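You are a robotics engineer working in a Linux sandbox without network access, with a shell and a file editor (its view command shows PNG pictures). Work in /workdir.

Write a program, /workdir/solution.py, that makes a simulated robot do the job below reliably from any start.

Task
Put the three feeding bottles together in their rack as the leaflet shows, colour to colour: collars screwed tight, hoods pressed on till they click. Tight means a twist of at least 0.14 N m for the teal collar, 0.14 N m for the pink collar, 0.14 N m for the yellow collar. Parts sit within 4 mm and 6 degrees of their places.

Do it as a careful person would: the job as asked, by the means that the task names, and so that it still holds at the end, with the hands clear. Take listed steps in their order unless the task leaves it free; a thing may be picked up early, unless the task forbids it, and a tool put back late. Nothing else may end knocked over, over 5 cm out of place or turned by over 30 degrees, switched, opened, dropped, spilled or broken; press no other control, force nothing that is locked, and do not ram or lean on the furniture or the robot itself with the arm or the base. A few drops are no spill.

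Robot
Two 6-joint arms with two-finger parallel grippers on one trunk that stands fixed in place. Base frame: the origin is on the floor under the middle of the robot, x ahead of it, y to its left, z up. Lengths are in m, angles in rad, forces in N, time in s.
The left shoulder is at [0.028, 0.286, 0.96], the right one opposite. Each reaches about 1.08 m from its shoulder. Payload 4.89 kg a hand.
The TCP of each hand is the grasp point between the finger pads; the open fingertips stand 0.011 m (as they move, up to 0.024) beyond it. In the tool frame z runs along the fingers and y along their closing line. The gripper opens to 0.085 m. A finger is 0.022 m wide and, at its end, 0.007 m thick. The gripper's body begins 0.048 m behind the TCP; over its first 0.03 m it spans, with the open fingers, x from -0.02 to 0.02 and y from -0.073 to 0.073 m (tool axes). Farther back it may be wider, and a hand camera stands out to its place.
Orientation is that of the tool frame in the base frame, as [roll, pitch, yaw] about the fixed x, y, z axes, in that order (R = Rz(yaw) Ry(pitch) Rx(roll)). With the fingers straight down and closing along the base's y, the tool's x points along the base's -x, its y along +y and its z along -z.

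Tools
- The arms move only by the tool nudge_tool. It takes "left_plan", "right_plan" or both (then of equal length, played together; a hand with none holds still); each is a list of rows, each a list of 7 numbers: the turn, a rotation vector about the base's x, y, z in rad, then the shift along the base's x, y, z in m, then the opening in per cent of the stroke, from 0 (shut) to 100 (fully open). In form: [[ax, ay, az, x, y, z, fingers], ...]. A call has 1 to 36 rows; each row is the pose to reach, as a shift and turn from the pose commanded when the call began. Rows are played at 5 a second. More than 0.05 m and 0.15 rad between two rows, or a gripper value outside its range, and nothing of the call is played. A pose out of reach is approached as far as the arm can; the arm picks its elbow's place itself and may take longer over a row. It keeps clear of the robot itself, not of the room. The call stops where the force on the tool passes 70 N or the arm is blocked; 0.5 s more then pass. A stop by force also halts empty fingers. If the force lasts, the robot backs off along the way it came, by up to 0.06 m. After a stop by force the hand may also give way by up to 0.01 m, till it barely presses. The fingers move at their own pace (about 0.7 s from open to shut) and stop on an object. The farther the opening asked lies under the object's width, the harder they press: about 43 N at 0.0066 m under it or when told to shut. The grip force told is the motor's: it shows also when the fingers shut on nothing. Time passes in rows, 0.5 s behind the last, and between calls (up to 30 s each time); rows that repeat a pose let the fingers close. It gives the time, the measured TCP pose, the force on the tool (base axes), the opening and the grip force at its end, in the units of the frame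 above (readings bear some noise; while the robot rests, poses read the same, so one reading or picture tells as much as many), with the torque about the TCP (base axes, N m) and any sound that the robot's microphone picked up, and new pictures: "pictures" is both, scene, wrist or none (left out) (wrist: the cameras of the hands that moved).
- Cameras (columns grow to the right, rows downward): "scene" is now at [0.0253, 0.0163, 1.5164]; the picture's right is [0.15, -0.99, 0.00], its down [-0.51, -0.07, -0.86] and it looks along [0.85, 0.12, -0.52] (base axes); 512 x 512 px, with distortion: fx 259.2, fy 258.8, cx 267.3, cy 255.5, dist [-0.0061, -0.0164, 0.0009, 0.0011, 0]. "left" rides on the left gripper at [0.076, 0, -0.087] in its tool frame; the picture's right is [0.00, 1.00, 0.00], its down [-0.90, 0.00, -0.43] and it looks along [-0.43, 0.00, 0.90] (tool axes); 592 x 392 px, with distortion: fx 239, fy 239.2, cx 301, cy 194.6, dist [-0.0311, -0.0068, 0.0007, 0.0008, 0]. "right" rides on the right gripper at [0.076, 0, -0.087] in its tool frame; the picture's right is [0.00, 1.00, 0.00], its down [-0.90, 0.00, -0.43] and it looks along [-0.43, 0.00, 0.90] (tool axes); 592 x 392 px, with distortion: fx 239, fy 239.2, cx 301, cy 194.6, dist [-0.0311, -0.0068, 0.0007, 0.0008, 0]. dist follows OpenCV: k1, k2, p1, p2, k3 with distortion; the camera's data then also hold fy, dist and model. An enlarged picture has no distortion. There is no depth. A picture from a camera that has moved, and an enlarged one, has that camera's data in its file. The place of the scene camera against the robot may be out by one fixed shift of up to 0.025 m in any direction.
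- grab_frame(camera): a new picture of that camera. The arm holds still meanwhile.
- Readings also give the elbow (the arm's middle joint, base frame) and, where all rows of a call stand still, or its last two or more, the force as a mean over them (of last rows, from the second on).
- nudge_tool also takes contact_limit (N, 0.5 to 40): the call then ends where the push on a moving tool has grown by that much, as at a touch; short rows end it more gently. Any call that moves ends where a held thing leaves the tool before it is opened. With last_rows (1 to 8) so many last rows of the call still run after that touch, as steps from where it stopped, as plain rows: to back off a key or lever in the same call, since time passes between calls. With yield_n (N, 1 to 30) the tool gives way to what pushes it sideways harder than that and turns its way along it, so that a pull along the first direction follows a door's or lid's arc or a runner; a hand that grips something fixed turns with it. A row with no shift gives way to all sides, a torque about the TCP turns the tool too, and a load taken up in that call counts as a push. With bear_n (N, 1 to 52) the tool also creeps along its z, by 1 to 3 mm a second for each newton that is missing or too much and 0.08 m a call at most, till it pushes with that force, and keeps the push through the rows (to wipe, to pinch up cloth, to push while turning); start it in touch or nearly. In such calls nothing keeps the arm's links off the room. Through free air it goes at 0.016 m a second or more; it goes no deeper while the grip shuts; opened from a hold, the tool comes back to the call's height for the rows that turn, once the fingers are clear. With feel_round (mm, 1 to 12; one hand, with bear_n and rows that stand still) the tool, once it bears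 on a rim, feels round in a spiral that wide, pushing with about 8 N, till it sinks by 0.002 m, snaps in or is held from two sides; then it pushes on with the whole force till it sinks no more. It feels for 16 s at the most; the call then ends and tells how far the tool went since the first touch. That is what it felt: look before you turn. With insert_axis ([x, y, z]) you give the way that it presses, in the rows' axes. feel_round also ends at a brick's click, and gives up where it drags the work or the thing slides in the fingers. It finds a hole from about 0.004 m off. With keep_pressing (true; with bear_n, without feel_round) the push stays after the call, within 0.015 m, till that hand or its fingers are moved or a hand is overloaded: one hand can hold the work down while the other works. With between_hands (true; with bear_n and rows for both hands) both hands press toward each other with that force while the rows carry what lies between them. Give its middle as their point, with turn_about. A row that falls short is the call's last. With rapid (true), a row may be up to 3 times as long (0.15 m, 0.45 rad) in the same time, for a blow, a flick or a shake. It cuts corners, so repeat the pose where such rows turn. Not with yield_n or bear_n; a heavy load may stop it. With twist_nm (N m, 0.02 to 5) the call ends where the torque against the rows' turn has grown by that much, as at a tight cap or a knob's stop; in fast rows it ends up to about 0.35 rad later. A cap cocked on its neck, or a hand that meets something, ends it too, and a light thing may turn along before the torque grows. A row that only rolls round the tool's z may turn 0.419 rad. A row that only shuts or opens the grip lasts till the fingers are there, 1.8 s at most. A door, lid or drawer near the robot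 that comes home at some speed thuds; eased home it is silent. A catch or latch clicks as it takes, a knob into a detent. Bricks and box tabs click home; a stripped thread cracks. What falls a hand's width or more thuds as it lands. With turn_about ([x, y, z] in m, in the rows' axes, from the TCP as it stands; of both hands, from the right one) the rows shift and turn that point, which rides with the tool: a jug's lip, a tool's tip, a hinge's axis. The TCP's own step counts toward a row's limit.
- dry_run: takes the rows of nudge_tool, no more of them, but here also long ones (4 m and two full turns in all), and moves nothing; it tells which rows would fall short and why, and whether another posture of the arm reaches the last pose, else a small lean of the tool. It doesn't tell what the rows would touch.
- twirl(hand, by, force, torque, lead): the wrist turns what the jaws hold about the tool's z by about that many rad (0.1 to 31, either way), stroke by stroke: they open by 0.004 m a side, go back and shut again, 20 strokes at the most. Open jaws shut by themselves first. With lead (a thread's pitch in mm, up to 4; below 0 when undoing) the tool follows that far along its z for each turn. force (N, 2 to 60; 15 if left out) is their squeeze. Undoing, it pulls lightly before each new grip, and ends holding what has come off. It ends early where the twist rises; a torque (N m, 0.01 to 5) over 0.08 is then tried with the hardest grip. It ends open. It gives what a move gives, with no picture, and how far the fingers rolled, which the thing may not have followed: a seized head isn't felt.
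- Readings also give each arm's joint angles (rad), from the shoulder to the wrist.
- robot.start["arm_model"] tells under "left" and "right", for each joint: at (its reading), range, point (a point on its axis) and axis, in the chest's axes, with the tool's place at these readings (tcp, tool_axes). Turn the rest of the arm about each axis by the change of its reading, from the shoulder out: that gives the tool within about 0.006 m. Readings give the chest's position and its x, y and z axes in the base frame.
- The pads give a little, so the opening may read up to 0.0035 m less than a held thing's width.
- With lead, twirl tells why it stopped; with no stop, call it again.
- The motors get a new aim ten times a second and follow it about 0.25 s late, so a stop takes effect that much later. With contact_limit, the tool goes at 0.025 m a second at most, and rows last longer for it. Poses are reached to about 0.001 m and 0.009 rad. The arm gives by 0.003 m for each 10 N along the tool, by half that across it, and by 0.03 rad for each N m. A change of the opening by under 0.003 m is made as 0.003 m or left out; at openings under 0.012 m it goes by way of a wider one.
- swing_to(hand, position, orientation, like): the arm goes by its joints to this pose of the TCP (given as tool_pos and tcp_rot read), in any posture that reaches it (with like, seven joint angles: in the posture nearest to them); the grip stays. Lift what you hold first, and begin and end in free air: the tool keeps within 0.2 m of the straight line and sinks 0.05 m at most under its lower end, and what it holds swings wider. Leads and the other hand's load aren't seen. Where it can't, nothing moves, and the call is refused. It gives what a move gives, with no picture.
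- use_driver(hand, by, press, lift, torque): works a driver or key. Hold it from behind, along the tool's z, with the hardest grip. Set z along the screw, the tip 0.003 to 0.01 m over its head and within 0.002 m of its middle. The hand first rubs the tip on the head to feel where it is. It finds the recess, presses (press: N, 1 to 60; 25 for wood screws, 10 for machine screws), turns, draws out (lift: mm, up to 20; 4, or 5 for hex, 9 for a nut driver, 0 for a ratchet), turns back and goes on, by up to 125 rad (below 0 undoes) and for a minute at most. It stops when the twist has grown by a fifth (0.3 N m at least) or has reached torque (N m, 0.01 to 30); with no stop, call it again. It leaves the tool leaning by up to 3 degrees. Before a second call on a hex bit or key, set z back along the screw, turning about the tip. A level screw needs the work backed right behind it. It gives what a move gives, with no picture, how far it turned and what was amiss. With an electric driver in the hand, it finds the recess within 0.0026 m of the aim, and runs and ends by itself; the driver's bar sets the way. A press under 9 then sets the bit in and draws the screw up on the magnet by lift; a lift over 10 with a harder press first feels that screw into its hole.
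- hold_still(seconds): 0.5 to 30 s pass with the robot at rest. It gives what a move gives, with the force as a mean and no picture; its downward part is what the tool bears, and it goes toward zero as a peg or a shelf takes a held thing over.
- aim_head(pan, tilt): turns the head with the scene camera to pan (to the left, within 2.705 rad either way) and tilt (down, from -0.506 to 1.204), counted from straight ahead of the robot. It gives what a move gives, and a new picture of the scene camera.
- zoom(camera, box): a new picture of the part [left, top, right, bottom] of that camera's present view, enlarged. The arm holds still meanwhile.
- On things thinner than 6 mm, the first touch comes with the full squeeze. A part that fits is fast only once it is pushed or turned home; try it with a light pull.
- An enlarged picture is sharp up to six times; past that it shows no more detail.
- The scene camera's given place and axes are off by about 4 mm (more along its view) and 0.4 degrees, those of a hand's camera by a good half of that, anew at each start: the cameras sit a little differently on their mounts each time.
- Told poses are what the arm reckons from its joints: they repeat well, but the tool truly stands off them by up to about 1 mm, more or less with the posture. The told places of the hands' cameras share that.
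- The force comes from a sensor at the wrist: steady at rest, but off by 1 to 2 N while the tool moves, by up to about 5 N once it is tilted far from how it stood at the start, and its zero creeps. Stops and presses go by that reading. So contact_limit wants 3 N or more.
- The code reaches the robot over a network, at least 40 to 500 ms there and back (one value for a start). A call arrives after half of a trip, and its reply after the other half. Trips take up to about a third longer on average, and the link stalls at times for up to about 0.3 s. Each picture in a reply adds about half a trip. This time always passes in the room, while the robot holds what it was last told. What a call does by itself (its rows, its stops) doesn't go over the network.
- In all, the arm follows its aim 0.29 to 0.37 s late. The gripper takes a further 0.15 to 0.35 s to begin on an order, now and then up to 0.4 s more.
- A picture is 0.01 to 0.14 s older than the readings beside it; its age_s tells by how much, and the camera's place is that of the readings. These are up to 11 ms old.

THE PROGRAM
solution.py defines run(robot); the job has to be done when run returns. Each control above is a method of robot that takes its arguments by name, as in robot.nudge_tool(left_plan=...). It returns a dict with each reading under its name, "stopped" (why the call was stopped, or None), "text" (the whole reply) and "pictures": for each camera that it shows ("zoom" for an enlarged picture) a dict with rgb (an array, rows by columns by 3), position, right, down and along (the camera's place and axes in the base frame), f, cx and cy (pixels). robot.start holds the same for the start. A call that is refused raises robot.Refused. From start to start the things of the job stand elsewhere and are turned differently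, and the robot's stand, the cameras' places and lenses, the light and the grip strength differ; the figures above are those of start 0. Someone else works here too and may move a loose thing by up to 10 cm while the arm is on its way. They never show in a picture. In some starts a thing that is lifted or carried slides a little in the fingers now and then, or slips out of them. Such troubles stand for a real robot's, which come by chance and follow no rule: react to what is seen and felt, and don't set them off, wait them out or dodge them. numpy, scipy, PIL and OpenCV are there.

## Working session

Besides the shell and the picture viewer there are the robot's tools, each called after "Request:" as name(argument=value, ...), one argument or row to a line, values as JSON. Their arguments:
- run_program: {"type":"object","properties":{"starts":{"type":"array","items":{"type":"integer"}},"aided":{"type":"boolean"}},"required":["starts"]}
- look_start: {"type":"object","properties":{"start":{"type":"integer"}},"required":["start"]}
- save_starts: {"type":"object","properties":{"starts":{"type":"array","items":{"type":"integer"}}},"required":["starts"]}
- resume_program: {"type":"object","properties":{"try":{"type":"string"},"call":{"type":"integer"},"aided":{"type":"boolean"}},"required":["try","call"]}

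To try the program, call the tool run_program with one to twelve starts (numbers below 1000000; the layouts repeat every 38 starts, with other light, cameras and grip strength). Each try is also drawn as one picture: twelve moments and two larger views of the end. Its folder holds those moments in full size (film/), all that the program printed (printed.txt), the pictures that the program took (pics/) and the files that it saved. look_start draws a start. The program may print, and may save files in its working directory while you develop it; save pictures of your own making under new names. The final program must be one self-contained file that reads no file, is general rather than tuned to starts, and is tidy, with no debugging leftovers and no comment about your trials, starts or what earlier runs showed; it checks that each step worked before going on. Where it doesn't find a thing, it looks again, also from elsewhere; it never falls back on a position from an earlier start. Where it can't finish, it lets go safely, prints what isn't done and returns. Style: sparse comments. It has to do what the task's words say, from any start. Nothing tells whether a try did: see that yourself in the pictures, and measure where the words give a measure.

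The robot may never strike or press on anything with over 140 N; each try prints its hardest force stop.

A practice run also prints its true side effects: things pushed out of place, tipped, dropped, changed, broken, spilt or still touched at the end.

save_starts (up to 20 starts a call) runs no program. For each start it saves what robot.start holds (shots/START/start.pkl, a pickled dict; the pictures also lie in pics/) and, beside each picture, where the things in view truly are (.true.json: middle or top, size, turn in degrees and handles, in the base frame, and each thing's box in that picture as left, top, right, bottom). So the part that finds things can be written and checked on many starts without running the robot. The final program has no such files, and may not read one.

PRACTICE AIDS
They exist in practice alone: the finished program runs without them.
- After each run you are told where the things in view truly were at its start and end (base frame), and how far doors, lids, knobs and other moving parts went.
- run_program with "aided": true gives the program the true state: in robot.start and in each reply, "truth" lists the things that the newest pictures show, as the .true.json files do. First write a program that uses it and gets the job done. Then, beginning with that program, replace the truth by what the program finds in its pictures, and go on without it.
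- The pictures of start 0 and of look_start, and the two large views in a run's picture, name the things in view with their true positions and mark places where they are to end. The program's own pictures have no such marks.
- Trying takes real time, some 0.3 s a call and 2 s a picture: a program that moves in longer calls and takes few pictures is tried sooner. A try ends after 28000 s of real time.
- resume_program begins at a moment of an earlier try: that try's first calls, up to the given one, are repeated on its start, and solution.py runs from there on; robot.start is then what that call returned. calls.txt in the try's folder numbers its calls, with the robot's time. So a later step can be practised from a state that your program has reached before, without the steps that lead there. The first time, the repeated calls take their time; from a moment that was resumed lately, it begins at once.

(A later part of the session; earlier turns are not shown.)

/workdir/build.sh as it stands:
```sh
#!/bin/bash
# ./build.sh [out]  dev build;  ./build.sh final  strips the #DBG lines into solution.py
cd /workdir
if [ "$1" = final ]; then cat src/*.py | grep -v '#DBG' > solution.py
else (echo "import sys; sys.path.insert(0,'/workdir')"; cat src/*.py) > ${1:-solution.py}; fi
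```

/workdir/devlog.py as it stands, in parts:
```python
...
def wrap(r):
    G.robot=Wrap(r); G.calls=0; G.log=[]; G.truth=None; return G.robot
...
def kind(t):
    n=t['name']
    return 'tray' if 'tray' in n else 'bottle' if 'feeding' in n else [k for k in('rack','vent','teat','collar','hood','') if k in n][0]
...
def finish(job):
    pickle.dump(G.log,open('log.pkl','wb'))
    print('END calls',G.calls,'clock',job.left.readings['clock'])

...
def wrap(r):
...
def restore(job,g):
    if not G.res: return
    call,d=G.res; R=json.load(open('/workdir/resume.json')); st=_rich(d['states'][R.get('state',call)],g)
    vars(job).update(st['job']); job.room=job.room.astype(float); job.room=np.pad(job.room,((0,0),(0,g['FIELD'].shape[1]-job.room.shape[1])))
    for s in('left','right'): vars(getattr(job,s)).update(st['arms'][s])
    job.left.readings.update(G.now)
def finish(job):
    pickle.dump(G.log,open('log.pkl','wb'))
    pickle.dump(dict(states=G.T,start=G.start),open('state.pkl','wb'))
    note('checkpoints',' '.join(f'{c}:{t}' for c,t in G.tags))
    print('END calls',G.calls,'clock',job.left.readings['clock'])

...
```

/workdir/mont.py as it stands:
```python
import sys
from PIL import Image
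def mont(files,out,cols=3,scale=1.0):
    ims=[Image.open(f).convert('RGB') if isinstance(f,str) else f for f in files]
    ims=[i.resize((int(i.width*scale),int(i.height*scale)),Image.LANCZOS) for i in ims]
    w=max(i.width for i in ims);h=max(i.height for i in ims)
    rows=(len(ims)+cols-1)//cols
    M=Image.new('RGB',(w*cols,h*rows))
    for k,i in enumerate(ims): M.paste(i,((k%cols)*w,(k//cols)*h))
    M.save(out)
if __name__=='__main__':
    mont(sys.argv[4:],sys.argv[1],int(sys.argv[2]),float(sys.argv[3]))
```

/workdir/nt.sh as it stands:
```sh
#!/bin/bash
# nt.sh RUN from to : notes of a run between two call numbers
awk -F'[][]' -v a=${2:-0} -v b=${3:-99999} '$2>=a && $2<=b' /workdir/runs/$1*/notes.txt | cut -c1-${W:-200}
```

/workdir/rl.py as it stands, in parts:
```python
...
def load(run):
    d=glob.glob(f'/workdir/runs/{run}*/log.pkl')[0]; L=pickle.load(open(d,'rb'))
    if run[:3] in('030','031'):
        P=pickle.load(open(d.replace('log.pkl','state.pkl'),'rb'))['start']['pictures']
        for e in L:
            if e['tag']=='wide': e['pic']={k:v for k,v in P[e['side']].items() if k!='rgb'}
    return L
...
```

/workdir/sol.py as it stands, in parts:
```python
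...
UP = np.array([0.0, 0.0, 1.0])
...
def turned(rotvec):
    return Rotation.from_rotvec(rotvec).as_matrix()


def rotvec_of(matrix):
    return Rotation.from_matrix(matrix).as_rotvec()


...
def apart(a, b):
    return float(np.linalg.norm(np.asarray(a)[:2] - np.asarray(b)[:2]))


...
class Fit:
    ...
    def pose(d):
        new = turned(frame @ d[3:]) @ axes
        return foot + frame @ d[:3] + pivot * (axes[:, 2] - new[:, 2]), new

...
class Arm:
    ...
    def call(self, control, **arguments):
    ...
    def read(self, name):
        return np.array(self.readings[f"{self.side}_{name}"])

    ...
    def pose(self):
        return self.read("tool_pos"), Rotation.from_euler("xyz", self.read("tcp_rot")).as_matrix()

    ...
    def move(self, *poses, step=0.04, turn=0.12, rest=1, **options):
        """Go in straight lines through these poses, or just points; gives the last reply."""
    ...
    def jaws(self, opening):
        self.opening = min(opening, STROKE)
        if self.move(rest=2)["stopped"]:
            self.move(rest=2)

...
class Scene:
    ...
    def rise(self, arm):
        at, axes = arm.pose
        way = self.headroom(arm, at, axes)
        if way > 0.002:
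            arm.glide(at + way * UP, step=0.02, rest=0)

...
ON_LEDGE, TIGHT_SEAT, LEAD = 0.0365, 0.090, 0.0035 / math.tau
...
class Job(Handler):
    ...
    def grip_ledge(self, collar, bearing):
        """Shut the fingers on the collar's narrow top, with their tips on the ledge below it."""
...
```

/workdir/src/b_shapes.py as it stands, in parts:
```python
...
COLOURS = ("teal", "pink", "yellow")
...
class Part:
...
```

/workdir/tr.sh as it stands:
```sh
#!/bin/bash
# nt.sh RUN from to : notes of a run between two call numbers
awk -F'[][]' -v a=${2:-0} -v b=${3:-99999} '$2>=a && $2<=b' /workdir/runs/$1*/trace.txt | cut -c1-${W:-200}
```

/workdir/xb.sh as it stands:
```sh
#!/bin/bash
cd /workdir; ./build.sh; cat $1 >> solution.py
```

Request:
run_program(
  starts=[23,24,25,26,27,28,29,32],
  aided=true,
)

```text
start 23: the program ran to its end; ended at 1228 s after 643 calls; force stops 0; side effects: none; picture: runs/032_start23/film.png
truly, at the start (base frame, m): bottle rack middle [0.794, 0.187, 0.754], turned -148.0 degrees; teal feeding bottle middle [0.855, 0.455, 0.791], turned -90.0 degrees; air vent middle [0.767, 0.541, 0.76], turned -100.0 degrees; bottle teat middle [0.743, -0.051, 0.764], turned -97.0 degrees; pink feeding bottle middle [0.815, 0.373, 0.791], turned 42.0 degrees; air vent middle [0.716, 0.455, 0.76], turned -170.0 degrees; bottle teat middle [0.742, -0.121, 0.764], turned 29.0 degrees; yellow feeding bottle middle [0.855, 0.54, 0.791], turned -90.0 degrees; air vent middle [0.735, 0.37, 0.76], turned -90.0 degrees; bottle teat middle [0.724, -0.22, 0.764], turned -97.0 degrees; teal collar middle [0.803, -0.229, 0.755], turned -97.0 degrees; bottle hood middle [0.902, -0.069, 0.767], turned -97.0 degrees; pink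 collar middle [0.823, -0.06, 0.755], turned -97.0 degrees; bottle hood middle [0.892, -0.154, 0.767], turned -97.0 degrees; yellow collar middle [0.817, -0.133, 0.755], turned 1.0 degrees; bottle hood middle [0.882, -0.238, 0.767], turned -97.0 degrees
truly, at the end (base frame, m): bottle rack middle [0.793, 0.187, 0.754], turned -147.0 degrees; teal feeding bottle middle [0.866, 0.233, 0.793], turned -129.0 degrees; air vent middle [0.722, 0.14, 0.837], turned 137.0 degrees; bottle teat middle [0.865, 0.233, 0.863], turned -99.0 degrees; pink feeding bottle middle [0.794, 0.186, 0.793], turned -53.0 degrees; bottle teat middle [0.794, 0.187, 0.863], turned -33.0 degrees; yellow feeding bottle middle [0.723, 0.141, 0.793], turned 162.0 degrees; bottle teat middle [0.722, 0.14, 0.863], turned -179.0 degrees; teal collar middle [0.866, 0.233, 0.841], turned 39.0 degrees; bottle hood middle [0.866, 0.233, 0.868], turned -89.0 degrees; pink collar middle [0.794, 0.186, 0.841], turned 38.0 degrees; bottle hood middle [0.794, 0.186, 0.868], turned -89.0 degrees; yellow collar middle [0.723, 0.141, 0.841], turned 104.0 degrees; bottle hood middle [0.723, 0.141, 0.868], turned -70.0 degrees; bottle tray middle [0.79, 0.455, 0.745], turned -90.0 degrees
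Trouble with the teal set's collar: the collar is no longer where it was
END calls 643 clock 1228.3
The three bottles are put together.

start 24: the program ran to its end; ended at 1451 s after 662 calls; force stops 0; side effects: none; picture: runs/032_start24/film.png
truly, at the start (base frame, m): bottle rack middle [0.735, 0.094, 0.754], turned 131.0 degrees; teal feeding bottle middle [0.839, 0.409, 0.791], turned 131.0 degrees; air vent middle [0.762, 0.496, 0.76], turned -130.0 degrees; bottle teat middle [0.71, -0.12, 0.764], turned -90.0 degrees; pink feeding bottle middle [0.806, 0.314, 0.791], turned -5.0 degrees; air vent middle [0.708, 0.415, 0.76], turned -84.0 degrees; bottle teat middle [0.697, -0.195, 0.764], turned 108.0 degrees; yellow feeding bottle middle [0.855, 0.49, 0.791], turned -90.0 degrees; air vent middle [0.735, 0.32, 0.76], turned -90.0 degrees; bottle teat middle [0.71, -0.29, 0.764], turned -90.0 degrees; teal collar middle [0.79, -0.29, 0.755], turned -90.0 degrees; bottle hood middle [0.88, -0.119, 0.767], turned -163.0 degrees; pink collar middle [0.79, -0.12, 0.755], turned -90.0 degrees; bottle hood middle [0.87, -0.205, 0.767], turned -90.0 degrees; yellow collar middle [0.79, -0.205, 0.755], turned -90.0 degrees; bottle hood middle [0.87, -0.29, 0.767], turned -90.0 degrees
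truly, at the end (base frame, m): bottle rack middle [0.735, 0.094, 0.754], turned 131.0 degrees; teal feeding bottle middle [0.79, 0.029, 0.793], turned 14.0 degrees; air vent middle [0.68, 0.159, 0.837], turned 111.0 degrees; bottle teat middle [0.79, 0.029, 0.863], turned 166.0 degrees; pink feeding bottle middle [0.736, 0.094, 0.793], turned -106.0 degrees; air vent middle [0.79, 0.029, 0.837], turned 166.0 degrees; bottle teat middle [0.736, 0.094, 0.863], turned -3.0 degrees; yellow feeding bottle middle [0.68, 0.158, 0.793], turned 151.0 degrees; air vent middle [0.736, 0.094, 0.837], turned 167.0 degrees; bottle teat middle [0.68, 0.159, 0.863], turned -169.0 degrees; teal collar middle [0.79, 0.029, 0.841], turned 75.0 degrees; bottle hood middle [0.79, 0.029, 0.868], turned -149.0 degrees; pink collar middle [0.736, 0.094, 0.841], turned 25.0 degrees; bottle hood middle [0.736, 0.094, 0.868], turned -86.0 degrees; yellow collar middle [0.68, 0.158, 0.841], turned 14.0 degrees; bottle hood middle [0.68, 0.158, 0.868], turned -63.0 degrees
Trouble with the teal set's bottle: the bottle is no longer where it was
END calls 662 clock 1450.7
The three bottles are put together.

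start 25: the program ran to its end; ended at 1157 s after 609 calls; force stops 0; side effects: none; picture: runs/032_start25/film.png
truly, at the start (base frame, m): bottle rack middle [0.814, 0.25, 0.754], turned -169.0 degrees; teal feeding bottle middle [0.931, 0.512, 0.791], turned 65.0 degrees; air vent middle [0.836, 0.577, 0.76], turned 163.0 degrees; bottle teat middle [0.791, -0.02, 0.764], turned -89.0 degrees; pink feeding bottle middle [0.905, 0.42, 0.791], turned -90.0 degrees; air vent middle [0.741, 0.535, 0.76], turned 112.0 degrees; bottle teat middle [0.793, -0.105, 0.764], turned -89.0 degrees; yellow feeding bottle middle [0.905, 0.59, 0.791], turned -90.0 degrees; air vent middle [0.785, 0.42, 0.76], turned -90.0 degrees; bottle teat middle [0.795, -0.19, 0.764], turned -89.0 degrees; teal collar middle [0.875, -0.188, 0.755], turned -89.0 degrees; bottle hood middle [0.951, -0.016, 0.767], turned -89.0 degrees; pink collar middle [0.871, -0.018, 0.755], turned -89.0 degrees; bottle hood middle [0.953, -0.101, 0.767], turned -89.0 degrees; yellow collar middle [0.873, -0.103, 0.755], turned -89.0 degrees; bottle hood middle [0.955, -0.186, 0.767], turned -89.0 degrees
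truly, at the end (base frame, m): bottle rack middle [0.814, 0.25, 0.754], turned -169.0 degrees; teal feeding bottle middle [0.898, 0.266, 0.793], turned -11.0 degrees; air vent middle [0.732, 0.233, 0.837], turned 47.0 degrees; bottle teat middle [0.898, 0.267, 0.863], turned -157.0 degrees; pink feeding bottle middle [0.815, 0.25, 0.793], turned 168.0 degrees; bottle teat middle [0.814, 0.25, 0.863], turned -171.0 degrees; yellow feeding bottle middle [0.731, 0.234, 0.793], turned 154.0 degrees; bottle teat middle [0.731, 0.233, 0.863], turned -169.0 degrees; teal collar middle [0.898, 0.266, 0.841], turned 21.0 degrees; bottle hood middle [0.898, 0.266, 0.868], turned -86.0 degrees; pink collar middle [0.815, 0.25, 0.841], turned 48.0 degrees; bottle hood middle [0.815, 0.25, 0.868], turned -40.0 degrees; yellow collar middle [0.731, 0.234, 0.841], turned 20.0 degrees; bottle hood middle [0.731, 0.234, 0.868], turned -52.0 degrees; bottle tray middle [0.84, 0.505, 0.745], turned -90.0 degrees
Trouble with the teal set's collar: the collar is no longer where it was
END calls 609 clock 1156.7
The three bottles are put together.

start 26: the program ran to its end; ended at 1324 s after 616 calls; force stops 0; side effects: none; picture: runs/032_start26/film.png
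truly, at the start (base frame, m): bottle rack middle [0.821, 0.222, 0.754], turned 178.0 degrees; teal feeding bottle middle [0.846, 0.462, 0.791], turned -147.0 degrees; air vent middle [0.822, 0.566, 0.76], turned 46.0 degrees; bottle teat middle [0.751, 0.052, 0.76], turned 167.0 degrees; pink feeding bottle middle [0.886, 0.364, 0.791], turned -80.0 degrees; air vent middle [0.747, 0.451, 0.76], turned -4.0 degrees; bottle teat middle [0.78, -0.053, 0.764], turned -7.0 degrees; yellow feeding bottle middle [0.905, 0.54, 0.791], turned -90.0 degrees; air vent middle [0.785, 0.37, 0.76], turned -90.0 degrees; bottle teat middle [0.78, -0.235, 0.764], turned -93.0 degrees; teal collar middle [0.86, -0.239, 0.755], turned -93.0 degrees; bottle hood middle [0.949, -0.074, 0.767], turned -93.0 degrees; pink collar middle [0.869, -0.069, 0.755], turned -93.0 degrees; bottle hood middle [0.945, -0.159, 0.767], turned -93.0 degrees; yellow collar middle [0.865, -0.154, 0.755], turned -93.0 degrees; bottle hood middle [0.94, -0.243, 0.767], turned -93.0 degrees
truly, at the end (base frame, m): bottle rack middle [0.821, 0.222, 0.754], turned 178.0 degrees; teal feeding bottle middle [0.907, 0.218, 0.793], turned 109.0 degrees; air vent middle [0.737, 0.225, 0.837], turned -70.0 degrees; bottle teat middle [0.906, 0.218, 0.863], turned 96.0 degrees; pink feeding bottle middle [0.822, 0.222, 0.793], turned 177.0 degrees; air vent middle [0.906, 0.218, 0.837], turned -108.0 degrees; bottle teat middle [0.822, 0.223, 0.863], turned -83.0 degrees; yellow feeding bottle middle [0.737, 0.225, 0.793], turned 156.0 degrees; air vent middle [0.822, 0.223, 0.837], turned 166.0 degrees; bottle teat middle [0.737, 0.225, 0.863], turned -154.0 degrees; teal collar middle [0.907, 0.218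, 0.841], turned -7.0 degrees; bottle hood middle [0.907, 0.218, 0.868], turned -92.0 degrees; pink collar middle [0.822, 0.222, 0.841], turned 11.0 degrees; bottle hood middle [0.822, 0.222, 0.868], turned -58.0 degrees; yellow collar middle [0.737, 0.225, 0.841], turned 29.0 degrees; bottle hood middle [0.737, 0.225, 0.868], turned -57.0 degrees
END calls 616 clock 1324.2
The three bottles are put together.

start 27: the program ran to its end; ended at 992 s after 532 calls; force stops 0; side effects: none; picture: runs/032_start27/film.png
truly, at the start (base frame, m): bottle rack middle [0.821, 0.267, 0.754], turned -32.0 degrees; teal feeding bottle middle [0.797, 0.565, 0.791], turned -88.0 degrees; air vent middle [0.773, 0.65, 0.76], turned 123.0 degrees; bottle teat middle [0.719, 0.062, 0.764], turned 93.0 degrees; pink feeding bottle middle [0.846, 0.462, 0.791], turned 177.0 degrees; air vent middle [0.717, 0.58, 0.76], turned -107.0 degrees; bottle teat middle [0.718, -0.046, 0.764], turned -88.0 degrees; yellow feeding bottle middle [0.882, 0.611, 0.791], turned 152.0 degrees; air vent middle [0.735, 0.47, 0.76], turned -90.0 degrees; bottle teat middle [0.721, -0.131, 0.764], turned -88.0 degrees; teal collar middle [0.801, -0.128, 0.755], turned -88.0 degrees; bottle hood middle [0.874, 0.045, 0.767], turned -88.0 degrees; pink collar middle [0.794, 0.042, 0.755], turned -88.0 degrees; bottle hood middle [0.878, -0.04, 0.767], turned -88.0 degrees; yellow collar middle [0.798, -0.043, 0.755], turned -88.0 degrees; bottle hood middle [0.881, -0.125, 0.767], turned -88.0 degrees
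truly, at the end (base frame, m): bottle rack middle [0.821, 0.267, 0.754], turned -32.0 degrees; teal feeding bottle middle [0.75, 0.312, 0.793], turned 160.0 degrees; air vent middle [0.894, 0.221, 0.837], turned 2.0 degrees; bottle teat middle [0.75, 0.311, 0.863], turned 79.0 degrees; pink feeding bottle middle [0.822, 0.267, 0.793], turned 71.0 degrees; air vent middle [0.75, 0.312, 0.837], turned 137.0 degrees; bottle teat middle [0.822, 0.267, 0.863], turned -170.0 degrees; yellow feeding bottle middle [0.894, 0.221, 0.793], turned 35.0 degrees; air vent middle [0.822, 0.266, 0.837], turned 159.0 degrees; bottle teat middle [0.894, 0.221, 0.863], turned -165.0 degrees; teal collar middle [0.75, 0.312, 0.841], turned 44.0 degrees; bottle hood middle [0.75, 0.312, 0.868], turned -72.0 degrees; pink collar middle [0.822, 0.267, 0.841], turned 32.0 degrees; bottle hood middle [0.822, 0.267, 0.868], turned -64.0 degrees; yellow collar middle [0.894, 0.221, 0.841], turned 21.0 degrees; bottle hood middle [0.894, 0.221, 0.868], turned -58.0 degrees
END calls 532 clock 992.0
The three bottles are put together.

start 28: the program ran to its end; ended at 1558 s after 698 calls; force stops 0; side effects: none; picture: runs/032_start28/film.png
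truly, at the start (base frame, m): bottle rack middle [0.832, 0.295, 0.754], turned -1.0 degrees; teal feeding bottle middle [0.905, 0.555, 0.791], turned -90.0 degrees; air vent middle [0.785, 0.64, 0.76], turned -90.0 degrees; bottle teat middle [0.966, 0.107, 0.76], turned 151.0 degrees; pink feeding bottle middle [0.916, 0.479, 0.791], turned 29.0 degrees; air vent middle [0.746, 0.542, 0.76], turned -98.0 degrees; bottle teat middle [0.733, 0.151, 0.76], turned 132.0 degrees; yellow feeding bottle middle [0.889, 0.634, 0.791], turned -168.0 degrees; air vent middle [0.785, 0.47, 0.76], turned -90.0 degrees; bottle teat middle [0.76, -0.14, 0.764], turned -90.0 degrees; teal collar middle [0.84, -0.14, 0.755], turned -90.0 degrees; bottle hood middle [0.92, 0.03, 0.767], turned -90.0 degrees; pink collar middle [0.84, 0.03, 0.755], turned -90.0 degrees; bottle hood middle [0.929, -0.062, 0.767], turned -76.0 degrees; yellow collar middle [0.84, -0.055, 0.755], turned -90.0 degrees; bottle hood middle [0.92, -0.14, 0.767], turned -90.0 degrees
truly, at the end (base frame, m): bottle rack middle [0.833, 0.295, 0.754], turned -1.0 degrees; teal feeding bottle middle [0.749, 0.297, 0.793], turned 113.0 degrees; air vent middle [0.919, 0.292, 0.837], turned 156.0 degrees; bottle teat middle [0.919, 0.292, 0.863], turned 117.0 degrees; pink feeding bottle middle [0.833, 0.296, 0.793], turned -74.0 degrees; air vent middle [0.748, 0.298, 0.837], turned 148.0 degrees; bottle teat middle [0.748, 0.298, 0.863], turned 49.0 degrees; yellow feeding bottle middle [0.919, 0.293, 0.793], turned 84.0 degrees; bottle teat middle [0.833, 0.295, 0.863], turned -153.0 degrees; teal collar middle [0.749, 0.297, 0.841], turned 33.0 degrees; bottle hood middle [0.749, 0.297, 0.868], turned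 -80.0 degrees; pink collar middle [0.833, 0.296, 0.841], turned 32.0 degrees; bottle hood middle [0.833, 0.296, 0.868], turned -64.0 degrees; yellow collar middle [0.919, 0.293, 0.841], turned 22.0 degrees; bottle hood middle [0.919, 0.293, 0.868], turned -53.0 degrees
Trouble with the yellow set's bottle: the bottle is no longer where it was
Trouble with the teal set's collar: the collar won't go on
END calls 698 clock 1557.6
The three bottles are put together.

start 29: the program ran to its end; ended at 1530 s after 694 calls; force stops 0; side effects: none; picture: runs/032_start29/film.png
truly, at the start (base frame, m): bottle rack middle [0.873, 0.117, 0.754], turned -101.0 degrees; teal feeding bottle middle [0.905, 0.405, 0.791], turned -90.0 degrees; air vent middle [0.737, 0.469, 0.76], turned -99.0 degrees; bottle teat middle [0.76, -0.12, 0.764], turned -90.0 degrees; pink feeding bottle middle [0.852, 0.311, 0.791], turned 15.0 degrees; air vent middle [0.837, 0.519, 0.76], turned 91.0 degrees; bottle teat middle [0.696, 0.075, 0.76], turned -55.0 degrees; yellow feeding bottle middle [0.905, 0.49, 0.791], turned -90.0 degrees; air vent middle [0.785, 0.32, 0.76], turned -90.0 degrees; bottle teat middle [0.76, -0.29, 0.764], turned -90.0 degrees; teal collar middle [0.84, -0.29, 0.755], turned -90.0 degrees; bottle hood middle [0.92, -0.12, 0.767], turned -90.0 degrees; pink collar middle [0.84, -0.12, 0.755], turned -90.0 degrees; bottle hood middle [0.92, -0.205, 0.767], turned -90.0 degrees; yellow collar middle [0.84, -0.205, 0.755], turned -90.0 degrees; bottle hood middle [0.92, -0.29, 0.767], turned -90.0 degrees
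truly, at the end (base frame, m): bottle rack middle [0.876, 0.131, 0.754], turned -101.0 degrees; teal feeding bottle middle [0.893, 0.214, 0.793], turned -148.0 degrees; air vent middle [0.893, 0.214, 0.837], turned 153.0 degrees; bottle teat middle [0.876, 0.131, 0.863], turned 86.0 degrees; pink feeding bottle middle [0.877, 0.131, 0.793], turned 130.0 degrees; air vent middle [0.861, 0.047, 0.837], turned -28.0 degrees; bottle teat middle [0.893, 0.214, 0.863], turned -129.0 degrees; yellow feeding bottle middle [0.861, 0.047, 0.793], turned 122.0 degrees; air vent middle [0.876, 0.131, 0.837], turned 56.0 degrees; bottle teat middle [0.86, 0.047, 0.863], turned -155.0 degrees; teal collar middle [0.893, 0.214, 0.841], turned -4.0 degrees; bottle hood middle [0.893, 0.214, 0.868], turned -77.0 degrees; pink collar middle [0.877, 0.131, 0.841], turned -83.0 degrees; bottle hood middle [0.877, 0.131, 0.868], turned -62.0 degrees; yellow collar middle [0.861, 0.047, 0.841], turned 25.0 degrees; bottle hood middle [0.861, 0.047, 0.868], turned -62.0 degrees
Trouble with the yellow set's vent: the vent is no longer where it was
END calls 694 clock 1529.9
The three bottles are put together.

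start 32: the program ran to its end; ended at 1150 s after 594 calls; force stops 0; side effects: none; picture: runs/032_start32/film.png
truly, at the start (base frame, m): bottle rack middle [0.873, 0.207, 0.754], turned -34.0 degrees; teal feeding bottle middle [0.925, 0.497, 0.791], turned -30.0 degrees; air vent middle [0.829, 0.523, 0.76], turned -146.0 degrees; bottle teat middle [0.76, -0.02, 0.764], turned -90.0 degrees; pink feeding bottle middle [0.905, 0.42, 0.791], turned -90.0 degrees; air vent middle [0.741, 0.503, 0.76], turned 123.0 degrees; bottle teat middle [0.76, -0.105, 0.764], turned -90.0 degrees; yellow feeding bottle middle [0.905, 0.59, 0.791], turned -90.0 degrees; air vent middle [0.785, 0.42, 0.76], turned -90.0 degrees; bottle teat middle [0.76, -0.19, 0.764], turned -90.0 degrees; teal collar middle [0.84, -0.19, 0.755], turned -90.0 degrees; bottle hood middle [0.92, -0.02, 0.767], turned -90.0 degrees; pink collar middle [0.84, -0.02, 0.755], turned -90.0 degrees; bottle hood middle [0.92, -0.105, 0.767], turned -90.0 degrees; yellow collar middle [0.84, -0.105, 0.755], turned -90.0 degrees; bottle hood middle [0.92, -0.19, 0.767], turned -90.0 degrees
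truly, at the end (base frame, m): bottle rack middle [0.871, 0.208, 0.754], turned -35.0 degrees; teal feeding bottle middle [0.802, 0.255, 0.793], turned -171.0 degrees; bottle teat middle [0.802, 0.255, 0.863], turned -165.0 degrees; pink feeding bottle middle [0.872, 0.208, 0.793], turned -120.0 degrees; bottle teat middle [0.872, 0.207, 0.863], turned -98.0 degrees; yellow feeding bottle middle [0.942, 0.159, 0.793], turned 153.0 degrees; bottle teat middle [0.942, 0.159, 0.863], turned -170.0 degrees; teal collar middle [0.802, 0.255, 0.841], turned 6.0 degrees; bottle hood middle [0.802, 0.255, 0.868], turned -76.0 degrees; pink collar middle [0.872, 0.208, 0.841], turned 120.0 degrees; bottle hood middle [0.872, 0.208, 0.868], turned -92.0 degrees; yellow collar middle [0.942, 0.159, 0.841], turned 19.0 degrees; bottle hood middle [0.942, 0.159, 0.868], turned -57.0 degrees; bottle tray middle [0.84, 0.505, 0.745], turned -90.0 degrees
END calls 594 clock 1149.8
The three bottles are put together.
```

```bash
cd /workdir; n=$(grep "won't go on" runs/032_start28/notes.txt | sed 's/^\[\([0-9]*\)\].*/\1/'); W=150 ./nt.sh 032_start28 $((n-34)) $((n+8)) | grep -v "^.*stop touch"; echo; for d in runs/032_*; do echo -n "$(basename $d): "; grep -B1 "inspect L collar" $d/notes.txt | grep stroke | sed 's/.*stroke \([0-9]*\) twist \([0-9.]*\) gone \([0-9.]*\).* Tz=\([-0-9.]*\).*/\1N:\2\/\3(Tz \4)/' | tr '\n' ' '; echo; done
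```

```text
[303] inspect L teat ok [746.8 297.9 842.9] s0.97 v1.00 lean0 a1.00 err 0.8 -0.1 -0.1 t0
[304] held L collar ok [789.9 291.  979.3] s0.55 v0.73 lean17  err 4.1 -0.6 -2.2 t17
[304]    moved [ 0.1 -0.2 -1.8] L p=791.8 290.8 1002.9 F=0.0 0.5 0.2 Tz=-0.01 w=53.2 g=21
[307] held L collar ok [746.1 297.8 881.7] s0.62 v0.75 lean3  err 4.7 -1.3 -4.3 t0
[307]    moved [ 1.6 -0.1  3.6] L p=741.4 298.8 908.7 F=-0.6 0.5 1.5 Tz=-0.01 w=53.2 g=21
[311] lower collar short 3.9 L p=740.6 299.0 865.6 F=-0.3 0.4 2.5 Tz=-0.01 w=53.2 g=21
[315] inspect L teat ok [745.4 297.8 842.9] s0.97 v1.00 lean0 a1.00 err 0.4 -0.2 -0.1 t0
[316] held L collar ok [787.9 290.5 976.7] s0.61 v0.75 lean23  err 2.2 -0.2 -6.2 t16
[316]    moved [ 0.7  0.3 -0.4] L p=792.0 289.9 1003.5 F=-0.3 0.3 0.5 Tz=-0.03 w=53.2 g=21
[319] held L collar ok [746.1 297.6 884.6] s0.64 v0.76 lean3  err 5.4 -1.4 -4.4 t7
[319]    moved [-0.6 -0.3  0.6] L p=738.5 299.0 911.2 F=-0.8 0.7 1.1 Tz=-0.02 w=53.2 g=21
[322] lower collar short 3.7 L p=738.6 298.8 865.0 F=-0.9 0.7 0.7 Tz=-0.04 w=53.2 g=21
[326] inspect L teat ok [745.3 298.1 842.8] s0.97 v1.00 lean0 a1.00 err 0.3 0.1 -0.2 t0
[327] held L collar ok [785.5 291.4 977.7] s0.67 v0.75 lean23  err 1.9 -0.4 -5.3 t16
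[327]    moved [ 0.9  0.2 -1. ] L p=790.0 290.6 1004.1 F=0.0 0.4 0.1 Tz=-0.02 w=53.2 g=21
[330] held L collar ok [745.2 297.6 885. ] s0.64 v0.74 lean0  err 4.2 -0.4 -4.0 t7
[330]    moved [ 0.1 -0.1 -0.2] L p=739.1 298.9 911.0 F=-1.1 0.4 1.0 Tz=0.01 w=53.2 g=21
[333] lower collar short 4.0 L p=739.0 299.8 865.1 F=-0.6 0.5 1.5 Tz=-0.04 w=53.2 g=21
[334] TROUBLE the teal set's collar the collar won't go on 
[335] held L collar ok [745.3 297.9 885. ] s0.65 v0.74 lean0  err 4.3 -1.2 -4.0 t7
[335]    moved [ 0.1 -0.  -0.1] L p=739.3 299.0 910.9 F=-1.2 0.7 0.4 Tz=-0.05 w=53.2 g=21
[335] aside collar [0.801 0.501 0.744] upright at 0.41 rest 0.00 None
[340] held L collar ok [801.3 501.2 794. ] s0.69 v0.74 lean0  err 4.3 0.2 -4.0 t7
[340]    moved [ 0.1  0.  -0.1] L p=795.3 500.7 819.9 F=-1.2 0.7 1.1 Tz=-0.04 w=53.2 g=21
[342] lower collar short -0.5 L p=794.6 500.6 769.4 F=-1.3 0.4 3.6 Tz=-0.02 w=53.2 g=21

032_start23: 30N:0.30/0.01(Tz 0.00) 30N:0.30/0.02(Tz -0.02) 30N:0.30/0.02(Tz -0.05) 
032_start24: 30N:0.30/0.01(Tz -0.02) 30N:0.30/0.02(Tz -0.02) 30N:0.30/0.03(Tz -0.02) 
032_start25: 30N:0.30/0.02(Tz 0.02) 30N:0.30/0.02(Tz -0.03) 30N:0.30/0.01(Tz 0.02) 
032_start26: 30N:0.30/0.02(Tz -0.02) 30N:0.30/0.07(Tz -0.01) 30N:0.30/0.02(Tz -0.03) 
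032_start27: 30N:0.30/0.03(Tz -0.01) 30N:0.30/0.03(Tz -0.01) 30N:0.30/0.02(Tz -0.01) 
032_start28: 30N:0.30/0.03(Tz -0.08) 30N:0.30/0.02(Tz -0.05) 30N:0.30/0.02(Tz -0.11) 
032_start29: 30N:0.30/0.02(Tz -0.02) 30N:0.30/0.02(Tz 0.01) 30N:0.30/0.02(Tz -0.04) 
032_start32: 30N:0.30/0.01(Tz -0.07) 30N:0.30/0.02(Tz -0.03) 30N:0.30/0.01(Tz -0.09) 
```

```bash
cd /workdir && for r in 032_start23 032_start28; do grep "stroke" runs/$r/notes.txt | sed 's/ L p=[0-9.]* [0-9.-]* / z=/' | cut -c1-120 | head -15; echo; done
```

```text
[338] stroke 15 twist 0.02 gone 2.20 z0 872.1  z=870.8 F=0.2 -1.6 13.3 Tz=0.03 w=48.9 g=32
[343] stroke 15 twist 0.04 gone 2.20 z0 870.1  z=868.8 F=-1.2 1.1 15.9 Tz=0.02 w=48.4 g=33
[348] stroke 15 twist 0.05 gone 2.20 z0 869.6  z=868.0 F=0.1 0.1 14.0 Tz=0.03 w=47.3 g=24
[353] stroke 15 twist 0.05 gone 2.19 z0 868.2  z=866.8 F=0.2 0.4 13.3 Tz=0.04 w=47.6 g=32
[358] stroke 15 twist 0.30 gone 1.02 z0 866.9 in row 11 z=866.5 F=1.1 0.8 1.5 Tz=-0.01 w=48.4 g=32
[362] stroke 30 twist 0.30 gone 0.01 z0 866.9 in row 8  z=866.8 F=-1.3 -0.1 2.4 Tz=0.00 w=48.4 g=33
[395] stroke 15 twist 0.02 gone 2.20 z0 872.0  z=870.7 F=-0.5 0.7 14.0 Tz=0.04 w=48.4 g=32
[400] stroke 15 twist 0.04 gone 2.20 z0 870.4  z=868.9 F=0.8 0.5 13.9 Tz=0.03 w=48.9 g=33
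[405] stroke 15 twist 0.05 gone 2.19 z0 869.3  z=867.9 F=-0.3 1.1 14.6 Tz=0.04 w=48.4 g=32
[410] stroke 15 twist 0.03 gone 2.19 z0 868.2  z=866.8 F=-0.1 -0.6 14.2 Tz=0.03 w=47.6 g=25
[415] stroke 15 twist 0.16 gone 2.19 z0 867.2  z=866.3 F=0.7 0.8 16.0 Tz=0.17 w=47.6 g=32
[420] stroke 30 twist 0.30 gone 0.02 z0 866.9 in row 8  z=866.7 F=-2.4 -0.6 4.0 Tz=-0.02 w=48.4 g=33
[453] stroke 15 twist 0.02 gone 2.20 z0 871.7  z=870.1 F=-1.1 0.2 12.8 Tz=0.04 w=47.6 g=31
[458] stroke 15 twist 0.05 gone 2.20 z0 870.6  z=869.1 F=0.0 1.5 13.4 Tz=0.04 w=48.4 g=32
[463] stroke 15 twist 0.01 gone 2.20 z0 869.2  z=867.6 F=-0.8 0.1 14.8 Tz=0.02 w=48.9 g=33

[415] stroke 15 twist 0.01 gone 2.20 z0 871.9  z=870.7 F=-1.3 1.6 14.0 Tz=0.01 w=48.6 g=42
[420] stroke 15 twist 0.03 gone 2.20 z0 871.0  z=869.7 F=-1.8 -0.3 15.3 Tz=0.02 w=48.3 g=43
[425] stroke 15 twist 0.02 gone 2.20 z0 869.8  z=868.5 F=-1.9 2.3 15.1 Tz=0.02 w=47.9 g=42
[430] stroke 15 twist 0.03 gone 2.20 z0 868.9  z=867.5 F=0.3 1.4 14.4 Tz=0.01 w=47.1 g=38
[435] stroke 15 twist 0.19 gone 2.19 z0 867.9  z=867.3 F=0.4 2.8 14.8 Tz=0.19 w=48.3 g=42
[440] stroke 30 twist 0.30 gone 0.03 z0 867.5 in row 8  z=867.4 F=-1.6 0.3 4.7 Tz=-0.08 w=47.5 g=42
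[473] stroke 15 twist 0.03 gone 2.19 z0 872.1  z=870.6 F=-0.5 0.9 14.6 Tz=0.02 w=48.6 g=42
[478] stroke 15 twist 0.06 gone 2.20 z0 871.1  z=869.6 F=-1.4 1.1 13.8 Tz=0.02 w=48.3 g=42
[483] stroke 15 twist 0.05 gone 2.20 z0 870.0  z=868.6 F=-2.0 -0.9 13.7 Tz=0.04 w=47.5 g=41
[488] stroke 15 twist 0.04 gone 2.20 z0 869.1  z=867.8 F=-0.6 0.4 13.3 Tz=0.03 w=47.5 g=42
[493] stroke 15 twist 0.22 gone 2.20 z0 867.8  z=867.0 F=-0.2 0.0 15.4 Tz=0.20 w=48.3 g=42
[498] stroke 30 twist 0.30 gone 0.02 z0 867.4 in row 8  z=867.4 F=-1.1 -0.4 4.9 Tz=-0.05 w=47.1 g=38
[532] stroke 15 twist 0.01 gone 2.20 z0 872.0  z=870.8 F=-0.6 1.5 16.1 Tz=0.01 w=47.9 g=42
[537] stroke 15 twist 0.03 gone 2.20 z0 871.4  z=869.9 F=-1.3 1.8 15.4 Tz=0.02 w=47.1 g=34
[542] stroke 15 twist 0.05 gone 2.19 z0 870.0  z=868.6 F=0.1 1.2 13.4 Tz=0.03 w=48.3 g=42
```

```bash
cd /workdir && ./tr.sh 032_start23 411 422 | cut -c1-190; tail -1 runs/032_start23/notes.txt | cut -c1-250; cat > x/twist.py <<'E'

def run(robot):
    robot = devlog.wrap(robot); job = Job(robot); devlog.restore(job, globals())
    arm = job.left; arm.opening = 0.062
    at, axes = arm.pose
    collar = Part("collar", "pink", at - ON_LEDGE * UP)
    def yaws():
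        arm.call("grab_frame", camera="left")
        T = sorted([t for t in devlog.G.truth if devlog.kind(t) in ("collar", "bottle") and apart(t["centre"], at) < .02], key=devlog.kind)
        return [t["yaw"] for t in T]
    job.grip_ledge(collar, 0.3)
    (p0, a0), rest = arm.pose, arm.read("ft_torque")[2]
    print("start", yaws(), rest)
    arm.move(rest=5, bear_n=40, keep_pressing=True)
    for k in range(14):
        p, a = arm.pose
        r = arm.move((p, turned(-0.04 * UP) @ a), turn=0.02, rest=0, bear_n=40, keep_pressing=True)
        print("gone %.3f Tz %.3f Fz %.0f" % (-rotvec_of(arm.pose[1] @ a0.T)[2], arm.read("ft_torque")[2] - rest, arm.read("ft_force")[2]), yaws(), (r["stopped"] or "")[:40])
    arm.jaws(0.062); job.rise(arm)
    devlog.finish(job)
E
./xb.sh x/twist.py
```

```text
[411] nudge l 2 d= 0.0 0.0 0.0 r=0.00 o=62.0 | p= 792.2 187.2 865.8 y=2.04 F= 0.5 0.0 -0.6 T=-0.01 w=62.9 g=0  
[412] nudge l 9 d= -0.1 -0.4 0.8 r=2.20 o=62.0 | p= 792.1 186.8 860.0 y=-2.05 F= 0.3 0.3 0.1 T=0.01 w=62.9 g=0  
[413] nudge l 3 d= -0.0 -0.0 6.6 r=0.01 o=62.0 | p= 792.4 186.6 866.4 y=-2.04 F= 0.3 -0.4 -0.1 T=0.00 w=62.9 g=0  
[414] nudge l 2 d= 0.0 0.0 0.0 r=0.00 o=40.0 | p= 791.9 186.6 867.2 y=-2.04 F= 1.4 -0.3 -0.9 T=0.01 w=48.1 g=32  
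[415] nudge l 16 d= 0.0 0.0 0.0 r=-2.20 o=40.0 bear=15 twis=0.3 | p= 793.1 187.0 866.3 y=2.05 F= 0.7 0.8 16.0 T=0.17 w=47.6 g=32  
[416] nudge l 2 d= 0.0 0.0 0.0 r=0.00 o=62.0 | p= 792.9 187.1 865.8 y=2.05 F= 0.5 -0.3 0.4 T=0.00 w=61.6 g=0  
[417] nudge l 6 d= -0.8 -0.3 0.7 r=1.40 o=62.0 | p= 790.8 186.7 858.1 y=-2.84 F= 0.9 -0.1 0.3 T=-0.01 w=61.6 g=0  
[418] nudge l 4 d= 1.3 0.1 8.4 r=0.00 o=62.0 | p= 791.7 186.6 866.8 y=-2.85 F= 0.4 -0.1 -0.1 T=-0.01 w=61.6 g=0  
[419] nudge l 2 d= 0.0 0.0 0.0 r=0.00 o=40.0 | p= 791.7 186.6 866.9 y=-2.85 F= 0.4 0.2 0.0 T=-0.01 w=48.4 g=33  
[420] nudge l 29 d= 0.0 0.0 0.0 r=-0.60 o=40.0 bear=30 twis=0.3 | p= 793.8 186.1 866.7 y=-2.87 F= -2.4 -0.6 4.0 T=-0.02 w=48.4 g=33 (left hand): the torque grew by the amount  
[421] nudge l 2 d= 0.0 0.0 0.0 r=0.00 o=62.0 | p= 793.7 186.1 866.8 y=-2.87 F= 0.1 -0.3 -0.1 T=0.00 w=61.9 g=0  
[422] nudge l 3 d= 0.0 0.0 52.8 r=0.00 o=62.0 | p= 794.1 186.4 918.5 y=-2.87 F= 0.4 -0.4 -0.9 T=-0.01 w=61.9 g=0  
[643] checkpoints 0: 51:bt 83:bp 104:by 125:vt 146:vp 167:vy 188:tt 209:tp 230:ty 252:ct 280: 309:ct 365:cp 423:cy 481:ht 531:hp 583:hy 636:cl
```

```bash
cd /workdir && echo '{"run":"032_start23","call":421,"state":365,"until":600,"cap":1300}' > resume.json
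```

```text
(no output)
```

Request:
resume_program(
  try="032_start23",
  call=421,
  aided=true,
)

```text
start 23: the program crashed; ended at 788 s after 34 calls; force stops 0; side effects: none; picture: runs/033_start23/film.png
truly, at the start (base frame, m): bottle rack middle [0.794, 0.187, 0.754], turned -148.0 degrees; teal feeding bottle middle [0.855, 0.455, 0.791], turned -90.0 degrees; air vent middle [0.767, 0.541, 0.76], turned -100.0 degrees; bottle teat middle [0.743, -0.051, 0.764], turned -97.0 degrees; pink feeding bottle middle [0.815, 0.373, 0.791], turned 42.0 degrees; air vent middle [0.716, 0.455, 0.76], turned -170.0 degrees; bottle teat middle [0.742, -0.121, 0.764], turned 29.0 degrees; yellow feeding bottle middle [0.855, 0.54, 0.791], turned -90.0 degrees; air vent middle [0.735, 0.37, 0.76], turned -90.0 degrees; bottle teat middle [0.724, -0.22, 0.764], turned -97.0 degrees; teal collar middle [0.803, -0.229, 0.755], turned -97.0 degrees; bottle hood middle [0.902, -0.069, 0.767], turned -97.0 degrees; pink collar middle [0.823, -0.06, 0.755], turned -97.0 degrees; bottle hood middle [0.892, -0.154, 0.767], turned -97.0 degrees; yellow collar middle [0.817, -0.133, 0.755], turned 1.0 degrees; bottle hood middle [0.882, -0.238, 0.767], turned -97.0 degrees
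truly, at the end (base frame, m): bottle rack middle [0.793, 0.187, 0.754], turned -148.0 degrees; teal feeding bottle middle [0.865, 0.233, 0.793], turned -129.0 degrees; air vent middle [0.72, 0.141, 0.837], turned -131.0 degrees; bottle teat middle [0.865, 0.233, 0.863], turned -99.0 degrees; pink feeding bottle middle [0.794, 0.187, 0.793], turned -86.0 degrees; bottle teat middle [0.795, 0.187, 0.863], turned -66.0 degrees; yellow feeding bottle middle [0.72, 0.142, 0.793], turned -107.0 degrees; bottle teat middle [0.719, 0.141, 0.863], turned -90.0 degrees; teal collar middle [0.865, 0.233, 0.841], turned 39.0 degrees; bottle hood middle [0.902, -0.069, 0.767], turned -97.0 degrees; pink collar middle [0.794, 0.187, 0.841], turned 5.0 degrees; bottle hood middle [0.892, -0.154, 0.767], turned -97.0 degrees; yellow collar middle [0.817, -0.133, 0.755], turned 1.0 degrees; bottle hood middle [0.882, -0.238, 0.767], turned -97.0 degrees; bottle leaflet middle [1.079, 0.174, 0.873], turned -94.0 degrees; bottle tray middle [0.79, 0.455, 0.745], turned -90.0 degrees
start [-53.0, 38.0] 0.01
gone 0.034 Tz 0.190 Fz 40 [-56.0, 35.0] 
gone 0.074 Tz 0.140 Fz 40 [-58.0, 33.0] 
gone 0.116 Tz 0.130 Fz 40 [-60.0, 31.0] 
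gone 0.156 Tz 0.170 Fz 40 [-63.0, 28.0] 
gone 0.194 Tz 0.210 Fz 40 [-65.0, 26.0] 
gone 0.231 Tz 0.230 Fz 40 [-67.0, 24.0] 
gone 0.275 Tz 0.210 Fz 39 [-69.0, 22.0] 
gone 0.313 Tz 0.250 Fz 43 [-72.0, 19.0] 
gone 0.355 Tz 0.100 Fz 39 [-74.0, 17.0] 
gone 0.393 Tz 0.160 Fz 40 [-76.0, 15.0] 
gone 0.437 Tz 0.160 Fz 40 [-79.0, 12.0] 
gone 0.473 Tz 0.170 Fz 41 [-81.0, 10.0] 
gone 0.513 Tz 0.170 Fz 41 [-83.0, 8.0] 
gone 0.550 Tz 0.250 Fz 40 [-85.0, 6.0] 
Traceback (most recent call last):
  File "solution.py", line 1695, in run
    arm.jaws(0.062); job.rise(arm)
                     ~~~~~~~~^^^^^
  File "solution.py", line 938, in rise
    arm.glide(at + way * UP, step=0.02, rest=0)
    ~~~~~~~~~^^^^^^^^^^^^^^^^^^^^^^^^^^^^^^^^^^
  File "solution.py", line 786, in glide
    raise Trouble(f"the {self.side} arm was stopped: {stopped}")
<run_path>.Trouble: the left arm was stopped: stopped in row 4 (left hand): the held thing left the tool; the commanded pose is now the measured one
```

```bash
cd /workdir && cat > rel.py <<'E'
"""relative turn of each collar on its bottle, placement -> after screwing"""
from rl import *
import re
for p in sys.argv[1:]:
  for d in sorted(glob.glob(f'/workdir/runs/{p}*')):
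    L=pickle.load(open(d+'/log.pkl','rb')); S=[(int(m[1]),int(m[2]),float(m[3]),float(m[4])) for l in open(d+'/notes.txt') for m in [re.match(r'\[(\d+)\] stroke (\d+) twist ([-\d.]+) gone ([-\d.]+)',l)] if m]
    for c in COLOURS:
        R=[]
        for e in L:
            T={devlog.kind(t):t for t in e['truth'] or [] if c in t['name']}
            if 'collar' in T and 'bottle' in T and apart(T['collar']['centre'],T['bottle']['centre'])<.003 and T['collar']['centre'][2]<.848: R.append((e['call'],T['collar']['centre'][2],T['bottle']['yaw']-T['collar']['yaw'],T['bottle']['yaw']))
        a=[r for r in R if r[1]>.8435]; b=[r for r in R if r[1]<.8435]
        if a and b:
            s=[x for x in S if a[-1][0]<x[0]<b[0][0]]
            print(d[14:],c[0],'rel %d'%((b[0][2]-a[-1][2])%360+360),'then %+d'%((b[-1][2]-b[0][2]+180)%360-180),'bottle %d'%((a[-1][3]-b[0][3]+20)%360-20),'hand %d'%np.degrees(sum(x[3] for x in s)),*['%d:%.2f/%.2f'%x[1:] for x in s[4:]])
E
python3 rel.py 032 028_start1
```

```text
032_start23 t rel 540 then +0 bottle 23 hand 562 15:0.30/1.02 30:0.30/0.01
032_start23 p rel 547 then +0 bottle 82 hand 629 15:0.16/2.19 30:0.30/0.02
032_start23 y rel 540 then +0 bottle 90 hand 630 15:0.23/2.19 30:0.30/0.02
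032_start24 t rel 541 then +0 bottle 90 hand 629 15:0.21/2.19 30:0.30/0.01
032_start24 p rel 546 then +0 bottle 84 hand 629 15:0.18/2.19 30:0.30/0.02
032_start24 y rel 540 then +0 bottle 91 hand 631 15:0.17/2.20 30:0.30/0.03
032_start25 t rel 540 then +0 bottle 89 hand 630 15:0.21/2.20 30:0.30/0.02
032_start25 p rel 540 then +0 bottle 89 hand 629 15:0.30/2.18 30:0.30/0.02
032_start25 y rel 541 then -1 bottle 89 hand 629 15:0.18/2.19 30:0.30/0.01
032_start26 t rel 539 then +0 bottle 90 hand 629 15:0.30/2.19 30:0.30/0.02
032_start26 p rel 540 then +0 bottle 94 hand 633 15:0.18/2.19 30:0.30/0.07
032_start26 y rel 540 then +0 bottle 90 hand 630 15:0.14/2.19 30:0.30/0.02
032_start27 t rel 540 then +0 bottle 91 hand 631 15:0.13/2.20 30:0.30/0.03
032_start27 p rel 540 then +0 bottle 91 hand 631 15:0.12/2.20 30:0.30/0.03
032_start27 y rel 541 then +0 bottle 90 hand 630 15:0.15/2.19 30:0.30/0.02
032_start28 t rel 540 then +0 bottle 92 hand 631 15:0.19/2.19 30:0.30/0.03
032_start28 p rel 540 then +0 bottle 91 hand 630 15:0.22/2.20 30:0.30/0.02
032_start28 y rel 540 then +0 bottle 91 hand 630 15:0.19/2.20 30:0.30/0.02
032_start29 t rel 539 then +0 bottle 90 hand 629 15:0.23/2.19 30:0.30/0.02
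032_start29 p rel 540 then +0 bottle 203 hand 743 15:0.07/2.20 15:0.30/1.97 30:0.30/0.02
032_start29 y rel 539 then +0 bottle 89 hand 630 15:0.18/2.19 30:0.30/0.02
032_start32 t rel 540 then +0 bottle 91 hand 630 15:0.13/2.19 30:0.30/0.01
032_start32 p rel 540 then +0 bottle 16 hand 557 15:0.30/0.92 30:0.30/0.02
032_start32 y rel 540 then +0 bottle 89 hand 629 15:0.15/2.19 30:0.30/0.01
028_start12 t rel 542 then +1 bottle 89 hand 631 15:0.15/2.19 30:0.30/0.03
028_start12 p rel 540 then +0 bottle 45 hand 584 15:0.30/1.40 30:0.30/0.02
028_start12 y rel 540 then +0 bottle 90 hand 630 15:0.19/2.19 30:0.30/0.01
028_start14 t rel 539 then +1 bottle 216 hand 756 15:0.08/2.20 15:0.15/2.19 30:0.30/0.03
028_start14 p rel 540 then +0 bottle 90 hand 629 15:0.18/2.19 30:0.30/0.01
028_start14 y rel 541 then +0 bottle 90 hand 630 15:0.16/2.19 30:0.30/0.02
028_start15 t rel 540 then +0 bottle 88 hand 630 15:0.21/2.20 30:0.30/0.01
028_start15 p rel 540 then +0 bottle 91 hand 630 15:0.13/2.20 30:0.30/0.02
028_start15 y rel 540 then +0 bottle 89 hand 629 15:0.12/2.19 30:0.30/0.02
```

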